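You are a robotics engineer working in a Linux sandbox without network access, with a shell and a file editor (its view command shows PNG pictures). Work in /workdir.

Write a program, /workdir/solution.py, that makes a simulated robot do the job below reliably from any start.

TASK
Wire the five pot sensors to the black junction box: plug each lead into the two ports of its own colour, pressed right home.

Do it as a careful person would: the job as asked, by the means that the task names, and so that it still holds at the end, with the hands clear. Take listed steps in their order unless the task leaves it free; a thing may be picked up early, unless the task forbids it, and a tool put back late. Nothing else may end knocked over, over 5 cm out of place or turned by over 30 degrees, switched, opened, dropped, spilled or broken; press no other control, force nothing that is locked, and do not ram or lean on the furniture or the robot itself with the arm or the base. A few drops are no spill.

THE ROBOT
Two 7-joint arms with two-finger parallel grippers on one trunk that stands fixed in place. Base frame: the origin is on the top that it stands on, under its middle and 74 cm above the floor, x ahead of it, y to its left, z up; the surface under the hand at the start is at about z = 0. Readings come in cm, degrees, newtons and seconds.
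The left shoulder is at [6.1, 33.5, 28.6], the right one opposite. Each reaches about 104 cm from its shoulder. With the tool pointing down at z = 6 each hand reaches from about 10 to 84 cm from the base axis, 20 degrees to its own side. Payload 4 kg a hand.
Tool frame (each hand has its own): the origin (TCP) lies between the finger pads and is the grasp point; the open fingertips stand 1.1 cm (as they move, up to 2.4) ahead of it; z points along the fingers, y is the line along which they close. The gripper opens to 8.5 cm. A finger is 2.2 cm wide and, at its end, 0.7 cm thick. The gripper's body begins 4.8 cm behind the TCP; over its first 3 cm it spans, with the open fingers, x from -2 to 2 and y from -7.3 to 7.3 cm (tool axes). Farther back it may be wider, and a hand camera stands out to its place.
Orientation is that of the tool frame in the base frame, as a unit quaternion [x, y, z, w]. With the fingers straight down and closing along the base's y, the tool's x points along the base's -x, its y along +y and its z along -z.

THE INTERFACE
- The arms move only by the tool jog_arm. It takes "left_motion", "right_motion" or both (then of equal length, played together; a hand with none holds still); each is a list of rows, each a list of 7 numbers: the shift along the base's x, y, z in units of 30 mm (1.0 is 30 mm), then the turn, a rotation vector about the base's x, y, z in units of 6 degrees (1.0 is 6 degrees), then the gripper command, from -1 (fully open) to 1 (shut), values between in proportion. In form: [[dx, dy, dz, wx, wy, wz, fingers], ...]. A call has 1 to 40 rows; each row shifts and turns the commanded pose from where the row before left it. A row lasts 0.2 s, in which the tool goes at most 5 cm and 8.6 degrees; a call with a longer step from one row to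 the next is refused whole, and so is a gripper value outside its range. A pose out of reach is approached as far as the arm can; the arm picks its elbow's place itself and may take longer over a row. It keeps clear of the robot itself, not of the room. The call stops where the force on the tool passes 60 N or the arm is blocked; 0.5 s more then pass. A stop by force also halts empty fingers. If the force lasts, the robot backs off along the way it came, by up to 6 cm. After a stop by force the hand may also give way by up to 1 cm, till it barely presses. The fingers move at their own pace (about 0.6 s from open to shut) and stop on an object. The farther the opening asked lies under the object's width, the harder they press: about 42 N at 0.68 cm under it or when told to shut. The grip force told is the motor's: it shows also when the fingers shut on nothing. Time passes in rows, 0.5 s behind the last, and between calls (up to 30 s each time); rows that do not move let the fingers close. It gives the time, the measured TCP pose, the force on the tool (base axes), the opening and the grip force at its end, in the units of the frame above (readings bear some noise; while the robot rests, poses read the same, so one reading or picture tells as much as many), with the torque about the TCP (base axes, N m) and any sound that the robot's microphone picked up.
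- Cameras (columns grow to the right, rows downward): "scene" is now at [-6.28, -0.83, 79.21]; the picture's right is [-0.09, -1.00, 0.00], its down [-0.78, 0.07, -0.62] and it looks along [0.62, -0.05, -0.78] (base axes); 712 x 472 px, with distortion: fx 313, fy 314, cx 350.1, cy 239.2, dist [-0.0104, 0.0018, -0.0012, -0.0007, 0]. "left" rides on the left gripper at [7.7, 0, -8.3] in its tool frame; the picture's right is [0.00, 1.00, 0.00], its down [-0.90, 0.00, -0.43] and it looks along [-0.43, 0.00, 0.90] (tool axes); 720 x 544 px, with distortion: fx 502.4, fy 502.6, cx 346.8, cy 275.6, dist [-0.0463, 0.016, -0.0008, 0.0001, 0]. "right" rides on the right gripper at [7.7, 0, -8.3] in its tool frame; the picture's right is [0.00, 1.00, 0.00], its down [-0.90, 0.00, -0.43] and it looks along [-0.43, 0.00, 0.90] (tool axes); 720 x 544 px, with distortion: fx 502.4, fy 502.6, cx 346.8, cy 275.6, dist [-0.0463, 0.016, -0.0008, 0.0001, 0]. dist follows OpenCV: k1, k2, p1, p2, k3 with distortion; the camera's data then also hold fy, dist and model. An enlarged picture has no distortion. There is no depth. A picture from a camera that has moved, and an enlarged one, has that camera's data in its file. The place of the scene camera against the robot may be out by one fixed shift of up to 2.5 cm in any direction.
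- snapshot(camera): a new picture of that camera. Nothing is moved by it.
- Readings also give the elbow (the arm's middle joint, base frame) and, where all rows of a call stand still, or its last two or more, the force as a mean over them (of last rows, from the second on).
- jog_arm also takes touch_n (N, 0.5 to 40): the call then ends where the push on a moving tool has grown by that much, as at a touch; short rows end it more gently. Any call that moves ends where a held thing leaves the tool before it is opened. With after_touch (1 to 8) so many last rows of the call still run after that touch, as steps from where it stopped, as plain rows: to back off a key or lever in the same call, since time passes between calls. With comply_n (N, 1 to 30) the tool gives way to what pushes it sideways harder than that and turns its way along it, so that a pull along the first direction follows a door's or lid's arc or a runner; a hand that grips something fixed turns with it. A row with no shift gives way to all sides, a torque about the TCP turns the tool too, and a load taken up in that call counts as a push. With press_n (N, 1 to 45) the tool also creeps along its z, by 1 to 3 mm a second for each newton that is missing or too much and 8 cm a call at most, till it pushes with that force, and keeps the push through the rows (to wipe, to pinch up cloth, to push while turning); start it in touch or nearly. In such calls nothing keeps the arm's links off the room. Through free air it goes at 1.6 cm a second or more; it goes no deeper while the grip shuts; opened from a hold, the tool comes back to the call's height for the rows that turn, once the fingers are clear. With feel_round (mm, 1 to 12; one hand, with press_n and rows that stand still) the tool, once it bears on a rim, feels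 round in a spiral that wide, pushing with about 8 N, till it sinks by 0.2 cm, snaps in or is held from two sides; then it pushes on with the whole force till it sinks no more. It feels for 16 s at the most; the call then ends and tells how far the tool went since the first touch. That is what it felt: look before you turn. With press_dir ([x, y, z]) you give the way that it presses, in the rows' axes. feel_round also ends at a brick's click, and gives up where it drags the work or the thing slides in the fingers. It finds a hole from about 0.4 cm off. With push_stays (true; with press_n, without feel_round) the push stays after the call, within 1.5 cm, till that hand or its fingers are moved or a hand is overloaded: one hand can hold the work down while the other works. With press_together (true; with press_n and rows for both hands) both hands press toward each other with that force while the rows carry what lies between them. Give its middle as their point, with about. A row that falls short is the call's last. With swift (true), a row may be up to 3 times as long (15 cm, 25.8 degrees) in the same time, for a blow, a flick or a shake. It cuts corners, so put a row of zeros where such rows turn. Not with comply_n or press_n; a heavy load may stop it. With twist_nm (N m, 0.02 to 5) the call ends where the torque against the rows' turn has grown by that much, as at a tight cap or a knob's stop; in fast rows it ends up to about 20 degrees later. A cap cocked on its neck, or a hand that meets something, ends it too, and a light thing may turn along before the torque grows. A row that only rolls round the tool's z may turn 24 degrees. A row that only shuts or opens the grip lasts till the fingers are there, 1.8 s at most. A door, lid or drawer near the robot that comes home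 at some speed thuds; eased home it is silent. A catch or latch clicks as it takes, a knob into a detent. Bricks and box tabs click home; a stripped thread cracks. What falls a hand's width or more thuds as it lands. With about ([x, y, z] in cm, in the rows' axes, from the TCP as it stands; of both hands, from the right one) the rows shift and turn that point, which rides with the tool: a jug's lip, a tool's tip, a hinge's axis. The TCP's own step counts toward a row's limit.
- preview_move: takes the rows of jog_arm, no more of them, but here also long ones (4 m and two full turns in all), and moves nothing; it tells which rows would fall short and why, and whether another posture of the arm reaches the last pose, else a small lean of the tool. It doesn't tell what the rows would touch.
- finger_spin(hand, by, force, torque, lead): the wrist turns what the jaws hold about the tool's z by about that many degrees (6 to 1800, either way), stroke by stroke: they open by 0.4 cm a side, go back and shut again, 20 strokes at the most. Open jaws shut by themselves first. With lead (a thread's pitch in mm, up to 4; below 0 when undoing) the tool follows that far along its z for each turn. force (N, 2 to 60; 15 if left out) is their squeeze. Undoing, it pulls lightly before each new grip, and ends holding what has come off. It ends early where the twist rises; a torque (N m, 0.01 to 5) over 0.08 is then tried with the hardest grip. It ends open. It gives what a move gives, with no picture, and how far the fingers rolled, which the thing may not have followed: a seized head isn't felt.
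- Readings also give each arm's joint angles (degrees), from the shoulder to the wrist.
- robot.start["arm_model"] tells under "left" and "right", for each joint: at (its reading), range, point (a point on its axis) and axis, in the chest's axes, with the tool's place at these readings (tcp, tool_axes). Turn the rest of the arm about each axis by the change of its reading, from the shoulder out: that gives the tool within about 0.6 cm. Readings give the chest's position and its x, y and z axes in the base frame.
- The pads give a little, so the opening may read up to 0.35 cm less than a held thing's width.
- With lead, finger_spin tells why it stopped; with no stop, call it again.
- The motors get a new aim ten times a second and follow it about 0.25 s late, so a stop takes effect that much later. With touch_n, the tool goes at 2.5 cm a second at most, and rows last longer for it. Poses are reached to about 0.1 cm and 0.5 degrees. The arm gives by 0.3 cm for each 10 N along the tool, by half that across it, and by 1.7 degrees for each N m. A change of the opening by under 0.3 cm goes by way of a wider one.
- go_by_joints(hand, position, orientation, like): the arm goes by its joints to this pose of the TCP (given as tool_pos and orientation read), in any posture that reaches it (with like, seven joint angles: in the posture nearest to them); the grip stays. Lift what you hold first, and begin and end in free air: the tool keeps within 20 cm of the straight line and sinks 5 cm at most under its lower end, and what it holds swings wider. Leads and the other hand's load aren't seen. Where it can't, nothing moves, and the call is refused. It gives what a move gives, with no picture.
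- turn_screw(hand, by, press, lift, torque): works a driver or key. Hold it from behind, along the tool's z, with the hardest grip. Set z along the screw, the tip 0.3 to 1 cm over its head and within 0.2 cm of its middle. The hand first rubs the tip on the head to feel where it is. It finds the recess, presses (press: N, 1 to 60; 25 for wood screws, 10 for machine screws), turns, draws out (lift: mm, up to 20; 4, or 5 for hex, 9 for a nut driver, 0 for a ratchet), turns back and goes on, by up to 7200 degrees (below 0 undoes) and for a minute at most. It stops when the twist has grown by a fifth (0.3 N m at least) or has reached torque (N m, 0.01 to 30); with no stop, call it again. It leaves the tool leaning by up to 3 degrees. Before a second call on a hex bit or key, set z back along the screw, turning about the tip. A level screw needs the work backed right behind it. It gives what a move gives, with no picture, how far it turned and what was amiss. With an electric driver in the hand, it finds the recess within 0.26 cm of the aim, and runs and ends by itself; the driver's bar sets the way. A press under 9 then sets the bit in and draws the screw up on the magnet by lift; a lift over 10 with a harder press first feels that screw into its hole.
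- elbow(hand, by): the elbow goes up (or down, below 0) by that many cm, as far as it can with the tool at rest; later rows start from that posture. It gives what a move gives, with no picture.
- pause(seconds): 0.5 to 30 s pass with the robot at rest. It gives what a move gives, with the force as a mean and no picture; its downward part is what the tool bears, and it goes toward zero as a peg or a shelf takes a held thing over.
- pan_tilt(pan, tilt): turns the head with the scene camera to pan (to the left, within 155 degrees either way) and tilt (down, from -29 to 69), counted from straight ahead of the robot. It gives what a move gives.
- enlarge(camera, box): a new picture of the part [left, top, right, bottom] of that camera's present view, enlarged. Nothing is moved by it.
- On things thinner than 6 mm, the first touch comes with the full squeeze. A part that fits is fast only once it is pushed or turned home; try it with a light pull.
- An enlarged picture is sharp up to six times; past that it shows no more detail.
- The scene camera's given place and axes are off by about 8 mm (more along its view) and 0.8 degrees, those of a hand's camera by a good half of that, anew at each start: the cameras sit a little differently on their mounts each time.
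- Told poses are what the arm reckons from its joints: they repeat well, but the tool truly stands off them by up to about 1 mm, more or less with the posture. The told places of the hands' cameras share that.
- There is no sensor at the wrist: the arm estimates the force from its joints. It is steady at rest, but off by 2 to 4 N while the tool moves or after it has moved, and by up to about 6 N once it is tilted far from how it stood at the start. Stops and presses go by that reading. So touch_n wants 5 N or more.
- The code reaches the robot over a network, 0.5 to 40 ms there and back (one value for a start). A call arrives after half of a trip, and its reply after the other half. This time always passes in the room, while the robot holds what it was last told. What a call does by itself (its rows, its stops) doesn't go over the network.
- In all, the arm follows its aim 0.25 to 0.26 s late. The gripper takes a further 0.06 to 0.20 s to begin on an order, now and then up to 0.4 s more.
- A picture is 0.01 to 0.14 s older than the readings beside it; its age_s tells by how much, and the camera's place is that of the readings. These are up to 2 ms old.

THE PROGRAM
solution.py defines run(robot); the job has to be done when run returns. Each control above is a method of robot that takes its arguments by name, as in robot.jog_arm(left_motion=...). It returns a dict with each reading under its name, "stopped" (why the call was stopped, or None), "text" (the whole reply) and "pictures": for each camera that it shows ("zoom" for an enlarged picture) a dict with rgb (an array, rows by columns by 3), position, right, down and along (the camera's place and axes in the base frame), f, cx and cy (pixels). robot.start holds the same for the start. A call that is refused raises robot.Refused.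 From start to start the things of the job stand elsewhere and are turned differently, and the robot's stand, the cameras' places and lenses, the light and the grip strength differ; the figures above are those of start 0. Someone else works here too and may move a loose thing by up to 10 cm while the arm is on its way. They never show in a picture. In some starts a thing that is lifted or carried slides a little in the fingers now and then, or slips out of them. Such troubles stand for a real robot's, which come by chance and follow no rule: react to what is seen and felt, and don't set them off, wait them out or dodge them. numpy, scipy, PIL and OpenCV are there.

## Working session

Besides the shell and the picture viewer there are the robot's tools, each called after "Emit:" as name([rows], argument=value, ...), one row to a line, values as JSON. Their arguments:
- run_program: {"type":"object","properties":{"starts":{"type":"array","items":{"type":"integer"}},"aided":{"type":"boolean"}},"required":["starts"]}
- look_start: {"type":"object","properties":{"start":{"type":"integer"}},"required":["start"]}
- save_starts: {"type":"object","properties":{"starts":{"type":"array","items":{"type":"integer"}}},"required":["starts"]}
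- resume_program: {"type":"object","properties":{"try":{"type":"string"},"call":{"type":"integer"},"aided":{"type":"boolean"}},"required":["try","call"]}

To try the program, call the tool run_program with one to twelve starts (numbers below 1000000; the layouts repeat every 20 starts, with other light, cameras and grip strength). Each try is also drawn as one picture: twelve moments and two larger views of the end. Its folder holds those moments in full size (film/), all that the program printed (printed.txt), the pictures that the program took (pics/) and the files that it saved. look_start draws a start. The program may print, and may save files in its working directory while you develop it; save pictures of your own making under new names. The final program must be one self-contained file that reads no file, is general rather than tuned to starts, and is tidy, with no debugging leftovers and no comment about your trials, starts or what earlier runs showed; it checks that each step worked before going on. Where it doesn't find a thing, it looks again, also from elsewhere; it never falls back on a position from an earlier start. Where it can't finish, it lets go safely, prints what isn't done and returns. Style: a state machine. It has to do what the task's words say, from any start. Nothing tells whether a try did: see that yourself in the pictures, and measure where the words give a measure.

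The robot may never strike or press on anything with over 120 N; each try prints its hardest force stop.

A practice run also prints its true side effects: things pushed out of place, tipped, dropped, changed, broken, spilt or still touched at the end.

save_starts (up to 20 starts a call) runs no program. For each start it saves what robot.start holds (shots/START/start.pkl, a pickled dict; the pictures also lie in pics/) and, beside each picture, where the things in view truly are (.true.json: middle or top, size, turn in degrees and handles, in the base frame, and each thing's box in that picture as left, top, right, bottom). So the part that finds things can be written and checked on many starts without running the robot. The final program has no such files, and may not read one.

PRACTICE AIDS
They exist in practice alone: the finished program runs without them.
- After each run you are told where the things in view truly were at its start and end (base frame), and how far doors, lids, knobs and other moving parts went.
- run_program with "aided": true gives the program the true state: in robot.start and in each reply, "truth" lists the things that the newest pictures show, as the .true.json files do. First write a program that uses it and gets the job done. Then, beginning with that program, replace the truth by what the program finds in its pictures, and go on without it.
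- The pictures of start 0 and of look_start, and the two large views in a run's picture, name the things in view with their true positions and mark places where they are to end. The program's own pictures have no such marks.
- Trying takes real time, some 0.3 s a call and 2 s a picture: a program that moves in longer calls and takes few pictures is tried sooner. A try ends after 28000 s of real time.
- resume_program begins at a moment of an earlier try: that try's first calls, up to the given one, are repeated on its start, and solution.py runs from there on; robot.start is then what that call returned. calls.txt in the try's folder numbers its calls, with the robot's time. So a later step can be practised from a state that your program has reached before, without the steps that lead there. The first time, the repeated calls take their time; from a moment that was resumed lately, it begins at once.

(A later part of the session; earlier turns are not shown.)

```bash
cd /workdir; cat src/h_job.py
```

```text
# --------------------------------------------------------------------------- the job

GRIP_TILT = 35.0
SLANT_GRIP = Plug(np.array([0.62, 0.0, 1.88]), heading(90 - GRIP_TILT)[[0, 2, 1]])
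PICK_OPENING, TAKE_OPENING, RELEASE_OPENING = 2.8, 4.0, 2.6
KEEP_AZIMUTH = {"left": -100.0, "right": 0.0}
FLAT_AZIMUTH = 165.0
ROW = {"left": "junction box", "right": "sensor"}
PRESS = {"press_n": 24, "press_dir": [0, 0, -1]}
HOME, PROUD = 0.8, 0.45
PATIENCE = 7


def is_slanted(grip):
    return angle_between(grip.axis, SLANT_GRIP.axis) < 20


def pose_for(grip, plug, azimuth):
    """The tool's pose, heading about `azimuth`, in which a plug held by that grip lies where `plug` is."""
    R = slant(azimuth, GRIP_TILT)
    now = R @ grip.axis
    R = turn(np.cross(now, plug.axis) / np.sinc(angle_between(now, plug.axis) / 180)) @ R
    return plug.centre - R @ grip.centre, R


def backed(pose, distance):
    return pose[0] - distance * pose[1][:, 2], pose[1]


def raised(pose, height):
    return pose[0] + height * UP, pose[1]


def upright(tip):
    return Plug(tip + PIN_END * UP, -UP)


def hanging_pose(grip, spot, toward):
    """The pose from which a lead's free plug just touches the spot, with the cable leaving `toward` an azimuth."""
    out, height = (4.4, 36.1) if is_slanted(grip) else (7.7, 39.7)
    azimuth = toward if grip.axis[0] > 0 else toward + 180
    return spot - out * heading(toward) + height * UP, slant(azimuth, 0)


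def resting_pose(grip, spot, axes):
    """The pose with these axes in which a held plug lies just over the table, its pin at the spot."""
    plug = grip.carried((np.zeros(3), axes))
    return np.r_[(spot - PIN_END * plug.axis - plug.centre)[:2], max(2.7, 0.3 - plug.tip[2])], axes


def watch_pose(spot, azimuth):
    """The pose from which a hand looks at the spot where it is to take a standing plug."""
    return spot - 9 * heading(azimuth) + 13 * UP, slant(azimuth, 30)


def flat_grasp(plug, azimuth, pitch, roll):
    """The pose in which the fingers take a lying plug from above, their tips just off the table."""
    R = slant(azimuth, pitch)
    R = turn(heading(azimuth) * np.radians(roll)) @ R
    lowest = np.abs(R[2]) @ [1.1, PICK_OPENING / 2 + 0.7, 2.4]
    return plug.centre + R[:, 2] * (lowest + 0.3 - plug.centre[2]) / R[2, 2], R


class Job:
    """The state machine. The left hand serves the junction box and the right hand the sensors. A plug can
    only be pushed in from a slanted grip, which a hand takes while the other hand stands it on its pin."""

    def __init__(self, robot):
        self.rig = Planner(robot)
        self.eyes = Eyes(self.rig)
        self.names, self.stands = None, {}
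        self.colour, self.azimuth = None, None
        self.held = {hand: None for hand in HANDS}
        self.seated, self.proud = set(), set()
        self.seen = {}
        self.missed = []
        self.troubles, self.failures = Counter(), Counter()
        self.inspections = 0

    def run(self):
        state = self.survey
        while state:
            try:
                state = state()
            except (Trouble, self.rig.robot.Refused) as trouble:
                print(f"{self.colour or 'board'}, {state.__name__}: {trouble}")
                self.troubles[self.colour] += 1
                self.failures[state] += 1
                if state == self.finish:
                    break
                state = self.recover if self.troubles[self.colour] < 2 * PATIENCE else self.finish
        self.report()

    def report(self):
        missing = [f"the {colour} lead's {ROW[hand]} plug" for colour in TINTS for hand in HANDS
                   if (colour, hand) not in self.seated - self.proud]
        print("Not pressed home: " + ", ".join(missing) if missing else "All ten plugs are pressed home.")

    # ---- what is where

    def port(self, hand, colour=None):
        first = 5 if hand == "left" else 0
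        return self.rig.board.ports[self.names.index(colour or self.colour, first)]

    def port_azimuth(self, hand, port):
        """The box hand leans along its row over the empty ports. The sensor hand leans back over the pots,
        and a little to the side where its wrist would else be too straight."""
        yaw, plug = self.rig.board.yaw, upright(port)
        if hand == "left":
            return max(yaw - 90, -98)
        cost = lambda swing: swing / 20 + self.rig.posture(hand, pose_for(SLANT_GRIP, plug, yaw - swing), None, (0,))[0]
        return yaw - min((0, 15, 30, 45), key=cost)

    def on_table(self, point):
        return self.rig.board.distance(point) > 0 and 12 < point[0] < 85 and self.rig.wall < point[1] < 85

    def holds_plug(self, hand):
        return self.rig.grip[hand] == 1 and 1.15 < self.rig.width(hand) < 1.65

    def holders(self):
        return [hand for hand in HANDS if self.held[hand]]

    def ends(self):
        return {(self.colour, hand) for hand in HANDS}

    def anchor(self, hand):
        """Where the other end of the lead in this hand is held or plugged in; None if it is free."""
        other = OTHER[hand]
        if self.held[other]:
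            return self.rig.pose(other)[0]
        return self.port(other) + 3 * UP if (self.colour, other) in self.seated else None

    def note_plugs(self, view, colours):
        for colour in colours:
            plugs = self.eyes.sight(view, colour).lying(self.on_table)
            if len(plugs) > len(self.seen.get(colour, [])):
                self.seen[colour] = plugs

    def overviews(self, hand):
        """Poses from which the hand's camera covers its side of the table, and then the middle."""
        middle = self.rig.board.origin[1]
        y = middle + 40 if hand == "left" else self.rig.wall + 21
        aims = ((57, y, -22), (40, y, -15), (28, middle / 2 + 10 * SIDE[hand], -5), (60, middle + 14 * SIDE[hand], -25))
        return [self.eyes.aimed(hand, slant(180, tilt), np.array([x, y, 0]), 44) for x, y, tilt in aims]

    def choose_stand(self, taker):
        """A spot before the board where the taker can get at a standing plug, and the azimuth it comes from."""
        giver, rig, options = OTHER[taker], self.rig, []
        ys, azimuths = ((-3, 3, -9), (-105, -120)) if taker == "left" else ((16, 10, 22, 4), (40, 50, 30))
        for (i, x), (j, y), (k, azimuth) in product(enumerate((31, 34, 28)), enumerate(ys), enumerate(azimuths)):
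            spot = np.array([x, y, 0.0])
            cost = 0.8 * (i + j + k) + 2 * max(8 - rig.board.distance(spot), 0)
            if cost < min([option[0] for option in options], default=np.inf):
                cost += rig.posture(taker, watch_pose(spot, azimuth))[0] / 2
                taking, q = rig.posture(taker, pose_for(SLANT_GRIP, upright(spot), azimuth))
                if q is not None and cost < np.inf:
                    hang = raised(hanging_pose(Plug(UP, -heading(0)), spot, FLAT_AZIMUTH * SIDE[taker]), 4)
                    options.append((cost + taking + rig.posture(giver, hang, rig.balls(taker, q))[0], spot, azimuth))
        if not options:
            raise Trouble("no room before the board")
        return min(options, key=lambda option: option[0])[1:]

    def park(self, hand):
        """Take an empty hand out of the other arm's way."""
        place = [40.0, 48, 30] if hand == "left" else [36.0, -24, 30]
        self.rig.travel(hand, (np.array(place), slant(KEEP_AZIMUTH[hand], 0)), swivels=(20,) if hand == "left" else SWIVELS)

    # ---- states

    def survey(self):
        rig, eyes = self.rig, self.eyes
        scene = eyes.snapshot("scene")
        rig.board, match = PortMap(scene).best()
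        rig.wall = right_edge(scene)[0] + 1
        rig.set_both_fingers(TAKE_OPENING)
        rig.travel("right", (np.array([36.0, -24, 28]), slant(-60, 0)))
        if match < 0.3:
            rig.travel("left", (np.array([36.0, 34, 28]), slant(60, 0)))
            raise Trouble("the board does not show")
        eyes.discs.clear()
        wide = []
        for hand in HANDS:
            self.study_board(hand)
            if hand == "right":
                rig.wall = right_edge(eyes.snapshot("scene"))[0] + 1
            first, second = self.overviews(hand)[:2]
            rig.travel(hand, first)
            wide.append(eyes.snapshot(hand))
            rig.glide({hand: [second]})
            wide.append(eyes.snapshot(hand))
        names = eyes.name_ports()
        edge, clearness = right_edge(wide[-1])
        if clearness > 0.3 and abs(edge - rig.wall) < 8:
            rig.wall = edge - 1
        for view in wide:
            self.note_plugs(view, TINTS)
        self.stands = {hand: self.choose_stand(hand) for hand in HANDS}
        self.names = names
        return self.next_lead

    def study_board(self, hand):
        """Find the board exactly, and with it how the hand's camera sits, from far and from near."""
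        rig, eyes = self.rig, self.eyes
        middle = rig.board.ports.mean(0)
        outward = bearing(middle - rig.arm[hand].points[1]) + 180
        for tilt, roll in ((30, 70), (15, 0), (30, -70))[::SIDE[hand]]:
            rig.travel(hand, eyes.aimed(hand, slant(outward, -tilt) @ turn(UP * np.radians(roll)), middle, 34))
            view = eyes.snapshot(hand)
            board, match = PortMap(view).best()
            if match > 0.25:
                eyes.note_discs(view, board)
                rig.board = board
        rig.board = eyes.calibrate(hand, rig.board)
        port = rig.board.ports[6 if hand == "left" else 2]
        near = pose_for(SLANT_GRIP, upright(port), self.port_azimuth(hand, port))
        rig.travel(hand, backed(near, 15))
        eyes.note_discs(eyes.snapshot(hand), rig.board)
        rig.glide({hand: [backed(near, 3)]})
        eyes.note_discs(eyes.snapshot(hand), rig.board)
        rig.glide({hand: [backed(near, 15)]})
        rig.board = eyes.calibrate(hand, rig.board)

    def next_lead(self):
        """The box's ports are filled from right to left, so that the box hand has no plug in its way."""
        self.missed = []
        self.failures.clear()
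        for self.colour in self.names[5:]:
            if self.troubles[self.colour] < PATIENCE and not self.ends() <= self.seated - self.proud:
                return self.decide
        self.colour = None
        return self.inspect if self.inspections < 3 else self.finish

    def decide(self):
        holders, seated = self.holders(), self.ends() & self.seated
        if self.troubles[self.colour] >= PATIENCE or max(self.failures.values(), default=0) >= 2 and holders:
            return self.set_down if holders else self.next_lead
        if not holders:
            if len(seated) == 2 and not seated & self.proud:
                return self.next_lead
            return self.unplug if seated else self.pick_up
        if len(holders) + len(seated) == 1:
            return self.hand_over
        if not all(is_slanted(self.held[hand]) for hand in holders):
            return self.lay_down
        return self.carry_to_port

    def search(self):
        rig = self.rig
        self.seen.pop(self.colour, None)
        for hand in HANDS:
            self.park(OTHER[hand])
            for pose in self.overviews(hand):
                if rig.posture(hand, pose, rig.other_balls(hand))[1] is not None:
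                    rig.travel(hand, pose)
                    self.note_plugs(self.eyes.snapshot(hand), [self.colour])
                if self.seen.get(self.colour):
                    return self.pick_up
        raise Trouble("the lead is not to be seen")

    def best_grasp(self, hand, plugs, sight=None):
        """The plug that is easiest to take, and the pose for it."""
        rig, best = self.rig, (np.inf, None, None)
        for plug in plugs:
            base = (12 * sight.clutter(plug) if sight else 0) \
                + 5 * sum(np.linalg.norm(plug.centre - place) < 1.5 for place in self.missed) \
                + 0.05 * np.linalg.norm(plug.centre - rig.pose(hand)[0])
            for flip, pitch, roll in product((0, 180), (0, 14, -14), (0, 9, -9)):
                cost = base + 0.012 * flip + 0.1 * abs(pitch) + 0.25 * abs(roll)
                if cost < best[0]:
                    pose = flat_grasp(plug, bearing(plug.axis) + flip, pitch, roll)
                    cost += rig.posture(hand, pose, swivels=(0, 15 * -SIDE[hand]))[0]
                    if cost < best[0] and rig.posture(hand, raised(pose, 11))[1] is not None:
                        best = (cost, plug, pose)
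        if best[1] is None:
            raise Trouble("no plug of the lead is within reach")
        return best[1:]

    def pick_up(self):
        rig, eyes = self.rig, self.eyes
        if not self.seen.get(self.colour):
            return self.search
        plugs = self.seen[self.colour]
        hand = "left" if plugs[0].centre[1] > rig.board.origin[1] / 2 else "right"
        rig.set_fingers(hand, PICK_OPENING)
        plug, grasp = self.best_grasp(hand, plugs)
        for _ in range(3):
            rig.travel(hand, raised(grasp, 11))
            sight = eyes.sight(eyes.close_up(hand, plug.centre, 7), self.colour)
            plugs = sight.lying(self.on_table)
            if not plugs:
                sight = eyes.sight(eyes.snapshot(hand), self.colour)
                plugs = sight.lying(self.on_table)
            if not plugs:
                return self.search
            self.seen[self.colour] = plugs
            plug, grasp = self.best_grasp(hand, plugs, sight)
            rig.travel(hand, raised(grasp, 11 if angle_between(grasp[1][:, 0], rig.pose(hand)[1][:, 0]) > 14 else 6))
            sight = eyes.sight(eyes.close_up(hand, plug.centre, 4), self.colour)
            close = sight.lying(lambda point: np.linalg.norm(point - plug.centre) < 1.5)
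            if close:
                grasp = (grasp[0] + close[0].centre - plug.centre, grasp[1])
                break
        else:
            raise Trouble("the plug does not stay in view")
        self.missed.append(plug.centre)
        rig.glide({hand: [raised(grasp, 3), grasp]}, speed=8)
        self.take(hand, close[0])
        self.seen.pop(self.colour)
        p, R = rig.pose(hand)
        y = max(p[1], rig.wall + 15 if hand == "right" else 38)
        rig.glide({hand: [(p + 8 * UP, R), (np.array([min(p[0], 47), y, 33]), R), (np.array([33, y, 43.5]), R)]},
                  speed=14)
        return self.decide

    def standing_plug(self, taker):
        """The plug at the taker's stand, from three pictures; None if it does not show or is not still."""
        rig, eyes = self.rig, self.eyes
        spot, azimuth = self.stands[taker]
        sights, plugs = [], []
        for radius, back, aside in ((8, None, None), (5, 8, 6), (4.5, 5, 0)):
            if plugs:
                p, R = backed(pose_for(SLANT_GRIP, upright(plugs[-1].tip), azimuth), back)
                rig.glide({taker: [(p + aside * heading(azimuth + 90 * SIDE[taker]), R)]})
            centre = plugs[-1].centre if plugs else spot + PIN_END * UP
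            sights.append(eyes.sight(eyes.close_up(taker, centre, radius), self.colour))
            plugs.append(sights[-1].standing(centre))
            if not plugs[-1]:
                return None
        centre = crossing([sight.view.position for sight in sights], [plug.centre for plug in plugs])
        plug, share = fit_plug(sights, Plug(centre, plugs[-1].axis), lambda p: p.axis[:2] / 0.3)
        if share < 0.6 or plug.tip[2] < -0.5:
            return None
        ray = plug.centre - sights[-1].view.position
        return plug if plug.tip[2] > 0.35 else Plug(plug.centre - ray * plug.tip[2] / ray[2], plug.axis)

    def hand_over(self):
        rig = self.rig
        giver = self.holders()[0]
        taker = OTHER[giver]
        spot, azimuth = self.stands[taker]
        toward = KEEP_AZIMUTH[giver] if is_slanted(self.held[giver]) else FLAT_AZIMUTH * SIDE[taker]
        hang, watch = hanging_pose(self.held[giver], spot, toward), watch_pose(spot, azimuth)
        rig.set_fingers(taker, TAKE_OPENING)
        rig.travel(taker, watch)
        if rig.pose(giver)[0][2] < 30:
            rig.glide({giver: [raised(hang, -3), raised(hang, 1.5)]}, speed=12)
        else:
            rig.travel(giver, raised(hang, 4), floor=34)
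        rig.glide({giver: [raised(hang, 0.8)]}, speed=3)
        height, ahead = -0.8, heading(azimuth)
        for _ in range(5):
            rig.glide({giver: [raised(hang, height)]}, speed=0.8)
            self.check_grip(giver)
            plug = self.standing_plug(taker)
            landed = plug and plug.tip[2] < 0.35
            if landed and plug.axis @ ahead < 0.33 and angle_between(plug.axis, -UP) < 30:
                break
            height += -0.4 if not plug else 0.8 if landed else -plug.tip[2] - 0.3
            rig.glide({taker: [watch]})
        else:
            raise Trouble("the free plug does not stand still on its pin")
        flatter = max(plug.axis @ ahead - 0.18, 0) * ahead  # or the camera would meet the table
        grasp = pose_for(SLANT_GRIP, Plug(plug.centre, unit(plug.axis - flatter)), azimuth)
        rig.glide({taker: [backed(grasp, 5)]})
        rig.glide({taker: [grasp]}, speed=6)
        self.take(taker, plug)
        rig.glide({taker: [raised(backed(grasp, 5), 2), watch]})
        aside = np.array([spot[0], spot[1] + 13 * SIDE[taker], 17])
        rig.travel(taker, (aside, slant(KEEP_AZIMUTH[taker], 0)), anchor=self.anchor(taker))
        return self.decide

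    def check_grip(self, hand):
        if not self.holds_plug(hand):
            raise Trouble(f"the {hand} hand does not hold the plug alone")

    def take(self, hand, plug):
        """Shut the fingers on a plug; they centre it and square it up between them."""
        self.rig.set_fingers(hand, 0)
        self.check_grip(hand)
        centre, axis = plug.seen_from(self.rig.pose(hand))
        self.held[hand] = Plug(centre * [1, 0, 1], unit(axis * [1, 0, 1]))

    def lay_down(self):
        """The hand with the poorer grip lays its plug on its stand, to take it anew from there.
        The other keeps low and far, since a slack cable would loop over the camera."""
        rig = self.rig
        hand = max(HANDS, key=lambda h: angle_between(self.held[h].axis, SLANT_GRIP.axis))
        keeper, spot, R = OTHER[hand], self.stands[hand][0], rig.pose(hand)[1]
        down = resting_pose(self.held[hand], spot, R)
        aside = np.array([33, spot[1] + 27 * SIDE[keeper], 10]), slant(KEEP_AZIMUTH[keeper] + 35 * SIDE[keeper], 0)
        rig.glide({keeper: [blend(rig.pose(keeper), aside, 0.25), aside],
                   hand: [raised(rig.pose(hand), -9), raised(down, 13), raised(down, 2)]})
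        rig.glide({hand: [down]}, speed=5)
        self.held[hand] = None
        rig.set_fingers(hand, TAKE_OPENING)
        rig.glide({hand: [raised(down, 7), (down[0] + [0, 8 * SIDE[hand], 13], R)]})
        return self.decide

    def port_pose(self, hand, offset):
        """The pose that has the tip of the hand's plug at that offset from its port."""
        return pose_for(self.held[hand] or SLANT_GRIP, upright(self.port(hand) + offset), self.azimuth)

    def approach_pose(self, hand):
        return backed(self.port_pose(hand, 2 * UP), 16 if hand == "left" else 13)

    def tip_height(self, hand):
        return (self.held[hand].carried(self.rig.pose(hand)).tip - self.port(hand))[2]

    def carry_to_port(self):
        rig = self.rig
        hand = self.holders()[0]
        self.azimuth = self.port_azimuth(hand, self.port(hand))
        if self.held[OTHER[hand]]:
            wait = (self.port("left") + rig.board.axes @ [-23, -5, 15], slant(KEEP_AZIMUTH["right"], 0))
            ways = {"left": [self.approach_pose("left")], "right": [wait]}
            vias = {h: blend(rig.pose(h), ways[h][0], 0.3) for h in HANDS}
            room = max(29 - np.linalg.norm(vias["left"][0] - vias["right"][0]), 0)
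            for h, share in (("left", 0.7), ("right", -0.3)):
                p, R = vias[h]
                ways[h].insert(0, (np.array([p[0], p[1] + share * room, max(p[2], 19)]), R))
            rig.glide(ways)
        else:
            rig.travel(hand, self.approach_pose(hand), anchor=self.anchor(hand))
        self.check_grip(hand)
        rig.clutter = ARCH_HEIGHT
        if self.track_board(self.eyes.snapshot(hand)):
            return self.carry_to_port
        rig.glide({hand: [self.port_pose(hand, 2 * UP)]}, speed=14)
        return self.push_in

    def track_board(self, view):
        """Follow the board if it has been moved; returns whether it had."""
        layers = {colour: self.eyes.sight(view, colour).coloured for colour in TINTS}
        ports = PortMap(view, [layers[name] for name in self.names])
        board, match = ports.best()
        moved = match > 0.12 and ports.match(self.rig.board) < 0.5 * match
        if moved:
            self.rig.board = board
            self.stands = {hand: self.choose_stand(hand) for hand in HANDS}
        return moved

    def line_up(self, hand):
        """Correct the port's place by its disc, and the grip if the plug has slid in the fingers."""
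        board, grip = self.rig.board, self.held[hand]
        view = self.eyes.close_up(hand, self.port(hand) + 3 * UP, 5.5)
        lag = self.eyes.sight(view, self.colour).lag(grip.carried(self.rig.pose(hand)))
        if lag is not None and abs(lag) > 0.45:
            self.held[hand] = Plug(grip.centre - lag * grip.axis, grip.axis)
        centre = disc_centre(view, self.port(hand), 0.8)
        if centre is not None:
            self.rig.board = Board(*(board.origin + centre - self.port(hand))[:2], board.yaw)
        return lag, self.rig.board.origin - board.origin

    def sweep_port(self, hand, aim, start):
        """Touch down beside the hole and circle it, to push any cable off; returns the height of the touch."""
        rig = self.rig
        beside = aim + 0.95 * heading(start)
        rig.glide({hand: [self.port_pose(hand, beside + 0.8 * UP)]}, speed=5)
        rig.move({hand: [self.port_pose(hand, beside - 0.6 * UP)]}, speed=1.2, touch_n=6)
        level = self.tip_height(hand)
        over = aim + (level + 0.08) * UP
        circle = [self.port_pose(hand, over + 1.2 * heading(start + angle)) for angle in range(0, 391, 30)]
        rig.move({hand: circle + [self.port_pose(hand, over)]}, speed=3, touch_n=12)
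        rig.glide({hand: [self.port_pose(hand, over + 0.05 * UP)]}, speed=3)
        return level

    def rock(self, hand, degrees):
        """A plug that sits askew in the fingers jams half way: lean it about its pin while pressing."""
        p, R = self.rig.pose(hand)
        pivot = self.held[hand].carried((p, R)).tip + 0.4 * UP
        lean = turn(heading(self.azimuth + 90) * np.radians(degrees))
        self.rig.move({hand: [(pivot + lean @ (p - pivot), lean @ R)]}, spin=8, **PRESS)

    def push_in(self):
        rig = self.rig
        hand = self.holders()[0]
        for ahead, side in ((0, 90), (0, -90), (0.6, 90), (-0.6, -90)):
            self.line_up(hand)
            level = self.sweep_port(hand, ahead * heading(self.azimuth), self.azimuth + side)
            self.check_grip(hand)
            rig.stay(hand, 3, feel_round=5, **PRESS)
            for lean in (8, -16, 8):
                if 0.25 < level - self.tip_height(hand) < HOME:
                    self.rock(hand, lean)
            if level - self.tip_height(hand) >= HOME:
                return self.let_go
            rig.glide({hand: [raised(rig.pose(hand), 2 - self.tip_height(hand))]}, speed=4)
        raise Trouble(f"the plug does not go into the {ROW[hand]} port")

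    def plug_lag(self, eye, hand, colour):
        """How far the plug stands off its port, as that camera sees it: infinite if the port is empty,
        None if it is hidden."""
        port = self.port(hand, colour)
        sight = self.eyes.sight(self.eyes.close_up(eye, port + 2 * UP, 4), colour)
        lag = sight.lag(Plug(port + BODY_END * UP, -UP))
        if lag is None and disc_centre(sight.view, port, 0.5) is not None:
            if sight.view.sample(port + 0.3 * ring(12), sight.coloured).mean() < 0.3:
                return np.inf
        return lag

    def let_go(self):
        rig = self.rig
        hand = self.holders()[0]
        self.check_grip(hand)
        self.held[hand] = None
        self.seated.add((self.colour, hand))
        self.failures.clear()
        rig.set_fingers(hand, RELEASE_OPENING)
        home = rig.pose(hand)
        rig.glide({hand: [backed(home, 5)]}, speed=10)
        if (self.plug_lag(hand, hand, self.colour) or 0) > PROUD:
            self.proud.add((self.colour, hand))
        rig.glide({hand: [backed(home, 18 if hand == "left" else 14)]})
        if hand == "left":
            self.park(hand)
        return self.decide

    def unplug(self):
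        """Draw a plug out again: one that stands proud, or the only one of its lead that is in."""
        rig = self.rig
        hand = min(self.ends() & self.proud or self.ends() & self.seated)[1]
        self.troubles[self.colour] += 1
        self.azimuth = self.port_azimuth(hand, self.port(hand))
        self.park(OTHER[hand])
        rig.set_fingers(hand, PICK_OPENING)
        rig.travel(hand, self.approach_pose(hand))
        if self.track_board(self.eyes.snapshot(hand)):
            return self.unplug
        rig.glide({hand: [backed(self.port_pose(hand, -UP), 5)]}, speed=14)
        lag = self.plug_lag(hand, hand, self.colour) or 0
        self.proud.discard((self.colour, hand))
        if lag == np.inf:
            self.seated.discard((self.colour, hand))
            raise Trouble(f"the {ROW[hand]} port is empty")
        depth = (PIN_END - BODY_END - max(lag, 0)) * UP
        rig.glide({hand: [self.port_pose(hand, -depth)]}, speed=6)
        self.take(hand, upright(self.port(hand) - depth))
        self.seated.discard((self.colour, hand))
        rig.glide({hand: [self.port_pose(hand, 2 * UP)]}, speed=3)
        if self.anchor(hand) is not None:
            return self.push_in
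        rig.glide({hand: [self.approach_pose(hand)]})
        return self.recover

    def recover(self):
        """Take stock of what the hands still hold, and bring them to where the next step can begin."""
        rig = self.rig
        rig.call("pause", seconds=1)
        for hand in HANDS:
            if not (self.held[hand] and self.holds_plug(hand)):
                self.held[hand] = None
                rig.set_fingers(hand, PICK_OPENING)
            pose = rig.pose(hand)
            if pose[0][2] < 15:
                clear = backed(raised(pose, 2 if self.held[hand] else 0), 6)
                rig.move({hand: [raised(pose, 2 if self.held[hand] else 0), clear,
                                 raised(clear, max(17 - clear[0][2], 0))]}, speed=10)
        if not self.names:
            return self.survey if self.troubles[None] < 3 else self.finish
        if not self.colour:
            return self.next_lead
        holders = self.holders()
        if len(holders) == 1:
            self.park(OTHER[holders[0]])
            if self.anchor(holders[0]) is None and rig.pose(holders[0])[0][2] < 35:
                self.lift(holders[0])
        return self.decide

    def lift(self, hand):
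        """Raise a lead on the hand's own side till its free end hangs clear."""
        p, R = self.rig.pose(hand)
        R = turn(np.cross(R[:, 2], -UP) / np.sinc(angle_between(R[:, 2], -UP) / 180)) @ R
        self.rig.glide({hand: [(np.array([min(p[0], 45), p[1], 40]), R), (np.array([33, 28 * SIDE[hand], 43.5]), R)]},
                       speed=12)

    def set_down(self):
        """Lay what the hands hold on the table before the board."""
        rig = self.rig
        self.failures.clear()
        downs = {}
        for hand in self.holders():
            R = slant(KEEP_AZIMUTH[hand], 0) if is_slanted(self.held[hand]) else rig.pose(hand)[1]
            downs[hand] = resting_pose(self.held[hand], rig.board.origin + rig.board.axes @ [-17, 12 * SIDE[hand], 0], R)
        rig.glide({hand: [raised(down, np.clip(rig.pose(hand)[0][2], 16, 26)), raised(down, 2)]
                   for hand, down in downs.items()}, speed=12)
        rig.move({hand: [down] for hand, down in downs.items()}, speed=4)
        self.held = {hand: None for hand in HANDS}
        rig.set_both_fingers(TAKE_OPENING)
        rig.glide({hand: [raised(down, 16)] for hand, down in downs.items()})
        return self.decide

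    def inspect(self):
        """Look at every plug once more, since later leads may have tugged at it."""
        rig = self.rig
        self.inspections += 1
        lags = {end: [] for end in self.seated}
        doubtful = lambda: sorted(end for end in lags if min(lags[end], default=np.inf) > PROUD)
        for eye, swing in (("right", -10), ("left", -60)):
            if doubtful():
                self.park(OTHER[eye])
                middle = upright(rig.board.ports.mean(0))
                rig.travel(eye, backed(pose_for(SLANT_GRIP, middle, rig.board.yaw + swing), 20))
                self.track_board(self.eyes.snapshot(eye))
            for colour, hand in doubtful():
                lag = self.plug_lag(eye, hand, colour)
                lags[colour, hand] += [] if lag is None else [lag]
        faulty = [end for end in doubtful() if lags[end]]
        self.proud |= {end for end in faulty if min(lags[end]) < np.inf}
        self.seated -= set(faulty) - self.proud
        return self.next_lead if faulty else self.finish

    def finish(self):
        if self.holders():
            self.set_down()
        for hand in HANDS:
            self.park(hand)


def run(robot):
    Job(robot).run()
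```

```bash
cd /workdir; cat src/a_base.py src/b_kin.py src/c_rig.py src/d_view.py src/e_board.py
```

```text
from collections import Counter
from itertools import product
from typing import NamedTuple

import cv2
import numpy as np
from scipy import ndimage
from scipy.optimize import least_squares, linear_sum_assignment
from scipy.spatial.transform import Rotation

HANDS = ("left", "right")
OTHER = {"left": "right", "right": "left"}
SIDE = {"left": 1, "right": -1}
UP = np.array([0.0, 0.0, 1.0])


# --------------------------------------------------------------------------- geometry

def unit(v):
    v = np.asarray(v, float)
    return v / np.linalg.norm(v, axis=-1, keepdims=True)


def turn(rotvec):
    return cv2.Rodrigues(np.asarray(rotvec, float))[0]


def rotvec(matrix):
    return Rotation.from_matrix(matrix).as_rotvec()


def heading(degrees):
    a = np.radians(degrees)
    return np.array([np.cos(a), np.sin(a), 0.0])


def bearing(v):
    return float(np.degrees(np.arctan2(v[1], v[0])))


def wrapped(degrees):
    return (degrees + 180.0) % 360.0 - 180.0


def angle_between(a, b):
    return float(np.degrees(np.arccos(np.clip(unit(a) @ unit(b), -1, 1))))


def slant(azimuth, tilt):
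    """Tool axes: fingers `tilt` degrees off the vertical toward `azimuth`, camera underneath."""
    h, t = heading(azimuth), np.radians(tilt)
    z = h * np.sin(t) - UP * np.cos(t)
    x = -h * np.cos(t) - UP * np.sin(t)
    return np.column_stack([x, np.cross(z, x), z])


def blend(a, b, s):
    """The pose a share s of the way from pose a to pose b; a pose is (position, axes)."""
    return a[0] + s * (b[0] - a[0]), turn(s * rotvec(b[1] @ a[1].T)) @ a[1]


def crossing(starts, ends):
    """The point nearest to the lines through these pairs of points."""
    across = [np.eye(3) - np.outer(d, d) for d in unit(np.subtract(ends, starts))]
    return np.linalg.solve(sum(across), sum(a @ start for a, start in zip(across, starts)))


# --------------------------------------------------------------------------- arm model

class Kinematics:
    """One arm's joints: where they put the tool, and which postures reach a pose."""

    def __init__(self, start, hand):
        model = start["arm_model"][hand]
        chest = np.array(start["chest position"])
        self.zero = np.radians(model["at"])
        self.low, self.high = np.radians(model["range"]).T
        self.points = np.array(model["point"]) + chest
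        self.axes = unit(model["axis"])
        self.tcp = np.array(model["tcp"]) + chest
        self.tool = Rotation.from_matrix(np.array(model["tool_axes"]).T).as_matrix()

    def chain(self, q):
        """Tool position, tool axes, joint points and joint axes at the angles q."""
        R, t, points, axes = np.eye(3), np.zeros(3), [], []
        for point, axis, angle in zip(self.points, self.axes, q - self.zero):
            points.append(R @ point + t)
            axes.append(R @ axis)
            R = R @ turn(axis * angle)
            t = points[-1] - R @ point
        return R @ self.tcp + t, R @ self.tool, np.array(points), np.array(axes)

    def _error(self, q, pose):
        p, R, points, axes = self.chain(q)
        error = np.r_[(pose[0] - p) / 100, cv2.Rodrigues(pose[1] @ R.T)[0].ravel()]
        return error, np.vstack([np.cross(axes, p - points).T / 100, axes.T]), points, axes

    def step_to(self, q, pose):
        """The posture after the least joint motion to a nearby pose, as jog_arm moves."""
        for _ in range(6):
            error, J, _, _ = self._error(q, pose)
            if np.linalg.norm(error) < 1e-3:
                return q
            q = q + J.T @ np.linalg.solve(J @ J.T + 1e-5 * np.eye(6), error)
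        return None

    def margin(self, q):
        """Degrees left to the nearest joint limit."""
        return float(np.degrees(np.minimum(q - self.low, self.high - q).min()))

    def posture(self, pose, swivel=0.0):
        """Joint angles for a pose with the elbow up, or swung to the left by `swivel` degrees."""
        shoulder = self.points[1]
        upper, fore = np.linalg.norm(self.points[3] - shoulder), np.linalg.norm(self.points[5] - self.points[3])
        wrist = pose[0] - pose[1][:, 2] * np.linalg.norm(self.tcp - self.points[5])
        span = np.linalg.norm(wrist - shoulder)
        if not abs(upper - fore) + 5 < span < upper + fore - 0.5:
            return None
        line = (wrist - shoulder) / span
        along = (upper ** 2 - fore ** 2 + span ** 2) / (2 * span)
        out = turn(-line * np.radians(swivel)) @ unit(UP - line * line[2])
        elbow = shoulder + along * line + np.sqrt(upper ** 2 - along ** 2) * out
        side = np.cross(line, out)
        q = np.radians([0.0, 30.0, 0.0, 90.0, 0.0, 60.0, 0.0])
        q[0] = np.radians(bearing(line)) * np.sign(self.axes[0][2])
        _, R, _, axes = self.chain(q)
        q[6] += rotvec(pose[1] @ R.T) @ axes[6]
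        for _ in range(60):
            error, J, points, axes = self._error(q, pose)
            error = np.r_[error, side @ (elbow - points[3]) / 100]
            if np.linalg.norm(error) < 1e-4:
                q = (q + np.pi) % (2 * np.pi) - np.pi
                return q if self.margin(q) > 0 else None
            J = np.vstack([J, np.r_[np.cross(axes[:3], points[3] - points[:3]) @ side / 100, np.zeros(4)]])
            dq = np.linalg.solve(J.T @ J + 1e-5 * np.eye(7), J.T @ error)
            q = q + dq * min(1.0, 0.4 / np.abs(dq).max())
        return None


# --------------------------------------------------------------------------- moving

def grip_for(width):
    return float(np.clip(1 - 2 * width / 8.5, -1, 1))


class Rig:
    """The robot with its latest readings."""

    def __init__(self, robot):
        self.robot = robot
        self.reading = robot.start
        self.arm = {h: Kinematics(robot.start, h) for h in HANDS}
        self.grip = {h: 1.0 if robot.start[h + "_finger_force"] > 5 else grip_for(self.width(h)) for h in HANDS}

    def call(self, control, **arguments):
        reply = getattr(self.robot, control)(**arguments)
        if "left_tool_pos" in reply:
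            self.reading = reply
        return reply

    def pose(self, hand):
        return (np.array(self.reading[hand + "_tool_pos"], float),
                Rotation.from_quat(self.reading[hand + "_orientation"]).as_matrix())

    def joints(self, hand):
        return np.radians(self.reading[hand + "_joint angles"])

    def width(self, hand):
        return self.reading[hand + "_width"]

    def force(self, hand):
        return np.array(self.reading[hand + "_wrist_force"], float)

    def _sampled(self, ways, speed, spin):
        """Each hand's way through its poses, cut into rows of equal number that start and end gently."""
        legs = {}
        for hand, poses in ways.items():
            poses = [self.pose(hand)] + list(poses)
            lengths = [max(np.linalg.norm(b[0] - a[0]) / speed,
                           np.degrees(np.linalg.norm(rotvec(b[1] @ a[1].T))) / spin, 1e-6)
                       for a, b in zip(poses, poses[1:])]
            legs[hand] = poses, lengths
        count = max(len(lengths) for _, lengths in legs.values())
        seconds = np.max([np.pad(lengths, (0, count - len(lengths))) for _, lengths in legs.values()], axis=0)
        marks = np.r_[0, np.cumsum(seconds)]
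        rows = int(np.ceil(marks[-1] / 0.2 * 1.3))
        pace = np.minimum(1, np.minimum(np.arange(rows) + 0.5, rows - 0.5 - np.arange(rows)) / max(0.22 * rows, 0.5))
        places = np.interp(np.cumsum(pace) / pace.sum() * marks[-1], marks, np.arange(count + 1))
        sampled = {}
        for hand, (poses, _) in legs.items():
            poses = poses + [poses[-1]] * (count + 2 - len(poses))
            sampled[hand] = [poses[0]] + [blend(poses[int(s)], poses[int(s) + 1], s % 1) for s in places]
        return sampled

    def move(self, ways, speed=22.0, spin=40.0, **options):
        """Take each hand through its poses; returns why it was stopped, or None."""
        rows = {}
        for hand, poses in self._sampled(ways, speed, spin).items():
            rows[hand] = [[*map(float, (b[0] - a[0]) / 3), *map(float, np.degrees(rotvec(b[1] @ a[1].T)) / 6),
                           self.grip[hand]] for a, b in zip(poses, poses[1:])]
        for first in range(0, len(next(iter(rows.values()))), 40):
            reply = self.call("jog_arm", **{h + "_motion": r[first:first + 40] for h, r in rows.items()}, **options)
            if reply["stopped"]:
                return reply["stopped"]
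        return None

    def shift(self, hand, by, **options):
        p, R = self.pose(hand)
        return self.move({hand: [(p + by, R)]}, **options)

    def stay(self, hand, rows=1, **options):
        return self.call("jog_arm", **{hand + "_motion": [[0.0] * 6 + [self.grip[hand]]] * rows}, **options)

    def set_fingers(self, hand, width):
        if self.grip[hand] != grip_for(width):
            self.grip[hand] = grip_for(width)
            self.stay(hand)

    def set_both_fingers(self, width):
        self.grip = {hand: grip_for(width) for hand in HANDS}
        self.call("jog_arm", **{hand + "_motion": [[0.0] * 6 + [self.grip[hand]]] for hand in HANDS})

    def go_by_joints(self, hand, pose, q):
        return self.call("go_by_joints", hand=hand, position=[float(v) for v in pose[0]],
                         orientation=[float(v) for v in Rotation.from_matrix(pose[1]).as_quat()],
                         like=[float(v) for v in np.degrees(q)])["stopped"]


# --------------------------------------------------------------------------- pictures

class View:
    """A picture with its camera. `mount` is how far the camera truly sits off its told place."""

    def __init__(self, picture, camera, mount):
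        self.picture, self.camera, self.mount = picture, camera, mount
        self.rgb = picture["rgb"]
        told = np.column_stack([picture[k] for k in ("right", "down", "along")])
        self.position = picture["position"] + told @ mount[:3]
        self.axes = told @ turn(mount[3:])
        self.focal = np.array([picture["f"], picture.get("fy", picture["f"])], float)
        self.centre = np.array([picture["cx"], picture["cy"]], float)
        self.size = np.array(self.rgb.shape[1::-1])

    def mounted(self, mount):
        return View(self.picture, self.camera, mount)

    def project(self, points):
        local = (points - self.position) @ self.axes
        depth = np.maximum(local[..., 2], 1e-3)
        x, y = np.clip(local[..., 0] / depth, -4, 4), np.clip(local[..., 1] / depth, -4, 4)
        if self.picture.get("dist") is not None:
            k1, k2, p1, p2, k3 = self.picture["dist"]
            r2 = np.minimum(x * x + y * y, 2.5)
            gain = 1 + r2 * (k1 + r2 * (k2 + r2 * k3))
            x, y = (x * gain + 2 * p1 * x * y + p2 * (r2 + 2 * x * x),
                    y * gain + 2 * p2 * x * y + p1 * (r2 + 2 * y * y))
        return np.stack([x, y], -1) * self.focal + self.centre

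    def on_level(self, pixel, z):
        """The point at height z that shows at a pixel; None above the horizon."""
        aim = np.array(pixel, float)
        for _ in range(3):
            ray = self.axes @ np.r_[(aim - self.centre) / self.focal, 1]
            aim += pixel - self.project(self.position + ray)
        return self.position + ray * (z - self.position[2]) / ray[2] if ray[2] < -0.1 else None

    def shows(self, points, border=1):
        pixels = self.project(points)
        return np.all((pixels >= border) & (pixels <= self.size - 1 - border), axis=-1)

    def scale(self, point):
        """Pixels to a centimetre at that point."""
        return self.focal[0] / max((point - self.position) @ self.axes[:, 2], 1.0)

    def sample(self, points, layer=None):
        """The picture's colours, or a layer's values, where the points appear."""
        return pick_out(self.rgb.astype(np.float32) if layer is None else layer, self.project(points))


def pick_out(layer, pixels):
    flat = pixels.reshape(-1, 2).astype(np.float32)
    rows = np.pad(flat, ((0, -len(flat) % 512), (0, 0))).reshape(-1, 512, 2)
    values = cv2.remap(layer, rows, None, cv2.INTER_LINEAR, borderMode=cv2.BORDER_REPLICATE)
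    return values.reshape(-1, *layer.shape[2:])[:len(flat)].reshape(pixels.shape[:-1] + layer.shape[2:])


def level_grid(low, high, step, z):
    """Points of a level plane, rows along x and columns along y."""
    x, y = np.meshgrid(np.arange(low[0], high[0], step), np.arange(low[1], high[1], step), indexing="ij")
    return np.stack([x, y, np.full_like(x, z)], -1)


def ring(count):
    a = np.arange(count) * 2 * np.pi / count
    return np.stack([np.cos(a), np.sin(a), np.zeros(count)], -1)


def tint(rgb):
    """Colour without brightness: the three channels' logarithms less their mean."""
    logs = np.log(np.asarray(rgb, np.float32) + 8)
    return logs - logs.mean(-1, keepdims=True)


# --------------------------------------------------------------------------- the sensor board

PORTS = np.array([[-1.87, 6.49 * k, 4.0] for k in range(-2, 3)] + [[7.04, 4.66 * k, 3.8] for k in range(-2, 3)])
DISC_RADIUS = 1.385


class Board:
    """The board's place; its x runs from the pots to the junction box. Ports 0-4 are sensors', 5-9 the box's."""

    def __init__(self, x, y, yaw):
        self.origin, self.yaw = np.array([x, y, 0.0]), yaw
        self.axes = turn(UP * np.radians(yaw))
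        self.ports = self.origin + PORTS @ self.axes.T

    def distance(self, points, height=5.5):
        """How far points are from the box that holds the board up to that height."""
        local = (points - self.origin) @ self.axes
        return np.linalg.norm(np.maximum(np.abs(local) - [11, 16.5, height], 0), axis=-1)


class PortMap:
    """How much each place at the ports' height looks like a bright disc on a dark ground. With `layers`,
    one for each port, the disc must also have that port's colour."""
    STEP, BORDER = 0.25, 80

    def __init__(self, view, layers=None):
        self.grid = level_grid((15, -45), (85, 55), self.STEP, 3.9)
        shown = view.shows(self.grid).astype(np.float32)
        radius = np.hypot(*np.mgrid[-9:10, -9:10]) * self.STEP
        disc, ground = (radius > 0.5) & (radius < 1.15), (radius > 1.6) & (radius < 2.05)
        spots = cv2.filter2D(np.log(view.sample(self.grid).max(-1) + 8) * shown, -1,
                             disc / disc.sum() - ground / ground.sum())
        shares = [cv2.filter2D(view.sample(self.grid, layer) * shown, -1, disc / disc.sum()) for layer in layers or []]
        self.maps = [np.pad(np.clip(spots, -0.3, 0.6) * share, self.BORDER) for share in shares or [1] * len(PORTS)]

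    def _cells(self, points):
        return np.rint(points[:, :2] / self.STEP).astype(int) + self.BORDER

    def match(self, board):
        return np.mean([spots[i, j] for spots, (i, j) in zip(self.maps, self._cells(board.ports - self.grid[0, 0]))])

    def best(self):
        """The board's place that matches best, and the strength of the match."""
        rows, columns = self.grid.shape[:2]
        best = (None, -1.0)
        for yaw in np.arange(-90, 90, 1.5):
            cells = self._cells(Board(0, 0, yaw).ports)
            match = sum(spots[i:i + rows, j:j + columns] for spots, (i, j) in zip(self.maps, cells)) / len(PORTS)
            if match.max() > best[1]:
                best = (Board(*self.grid.reshape(-1, 3)[match.argmax(), :2], yaw), float(match.max()))
        return best


def disc_centre(view, guess, slack):
    """The middle of the coloured disc within `slack` of a guess, from its rim; None if that is not seen."""
    spokes = ring(48)
    if not view.shows(guess + 1.5 * spokes).all():
        return None
    bright = view.rgb.max(2).astype(np.float32)
    for reach in (slack, 0.3):
        radii = np.arange(max(DISC_RADIUS - reach - 0.1, 0.3), DISC_RADIUS + reach + 0.1, 0.02)
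        profile = view.sample(guess + spokes[:, None] * radii[:, None], bright)
        fall = profile[:, :-6] - profile[:, 6:]
        near = np.abs(np.arange(fall.shape[1]) - fall.argmax(1)[:, None]) < 8
        weight = np.maximum(fall - 0.5 * fall.max(1, keepdims=True), 0) * near + 1e-9
        rim = spokes[:, :2] * (weight @ radii[3:-3] / weight.sum(1))[:, None]
        fit = least_squares(lambda c: np.linalg.norm(rim - c[:2], axis=1) - c[2], [0, 0, DISC_RADIUS],
                            loss="cauchy", f_scale=0.04)
        guess = guess + [fit.x[0], fit.x[1], 0]
    on_rim = (np.abs(fit.fun) < 0.07) & (fall.max(1) > 4)
    return guess if on_rim.mean() > 0.7 and abs(fit.x[2] - DISC_RADIUS) < 0.12 else None


def right_edge(view):
    """The y at which the wooden top ends on the right, where the wall stands."""
    grid = level_grid((15, -95), (68, -25), 0.25, 0.0)
    colour = tint(view.sample(grid))
    warmth = np.where(view.shows(grid), colour[..., 0] - colour[..., 2], np.nan)
    warmth = np.nanpercentile(np.vstack([warmth, np.zeros(warmth.shape[1])]), 75, axis=0)
    rise = np.convolve(warmth, np.r_[np.ones(12), -np.ones(12)] / 12, "valid")
    return grid[0, 12 + rise.argmax(), 1], rise.max()
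```

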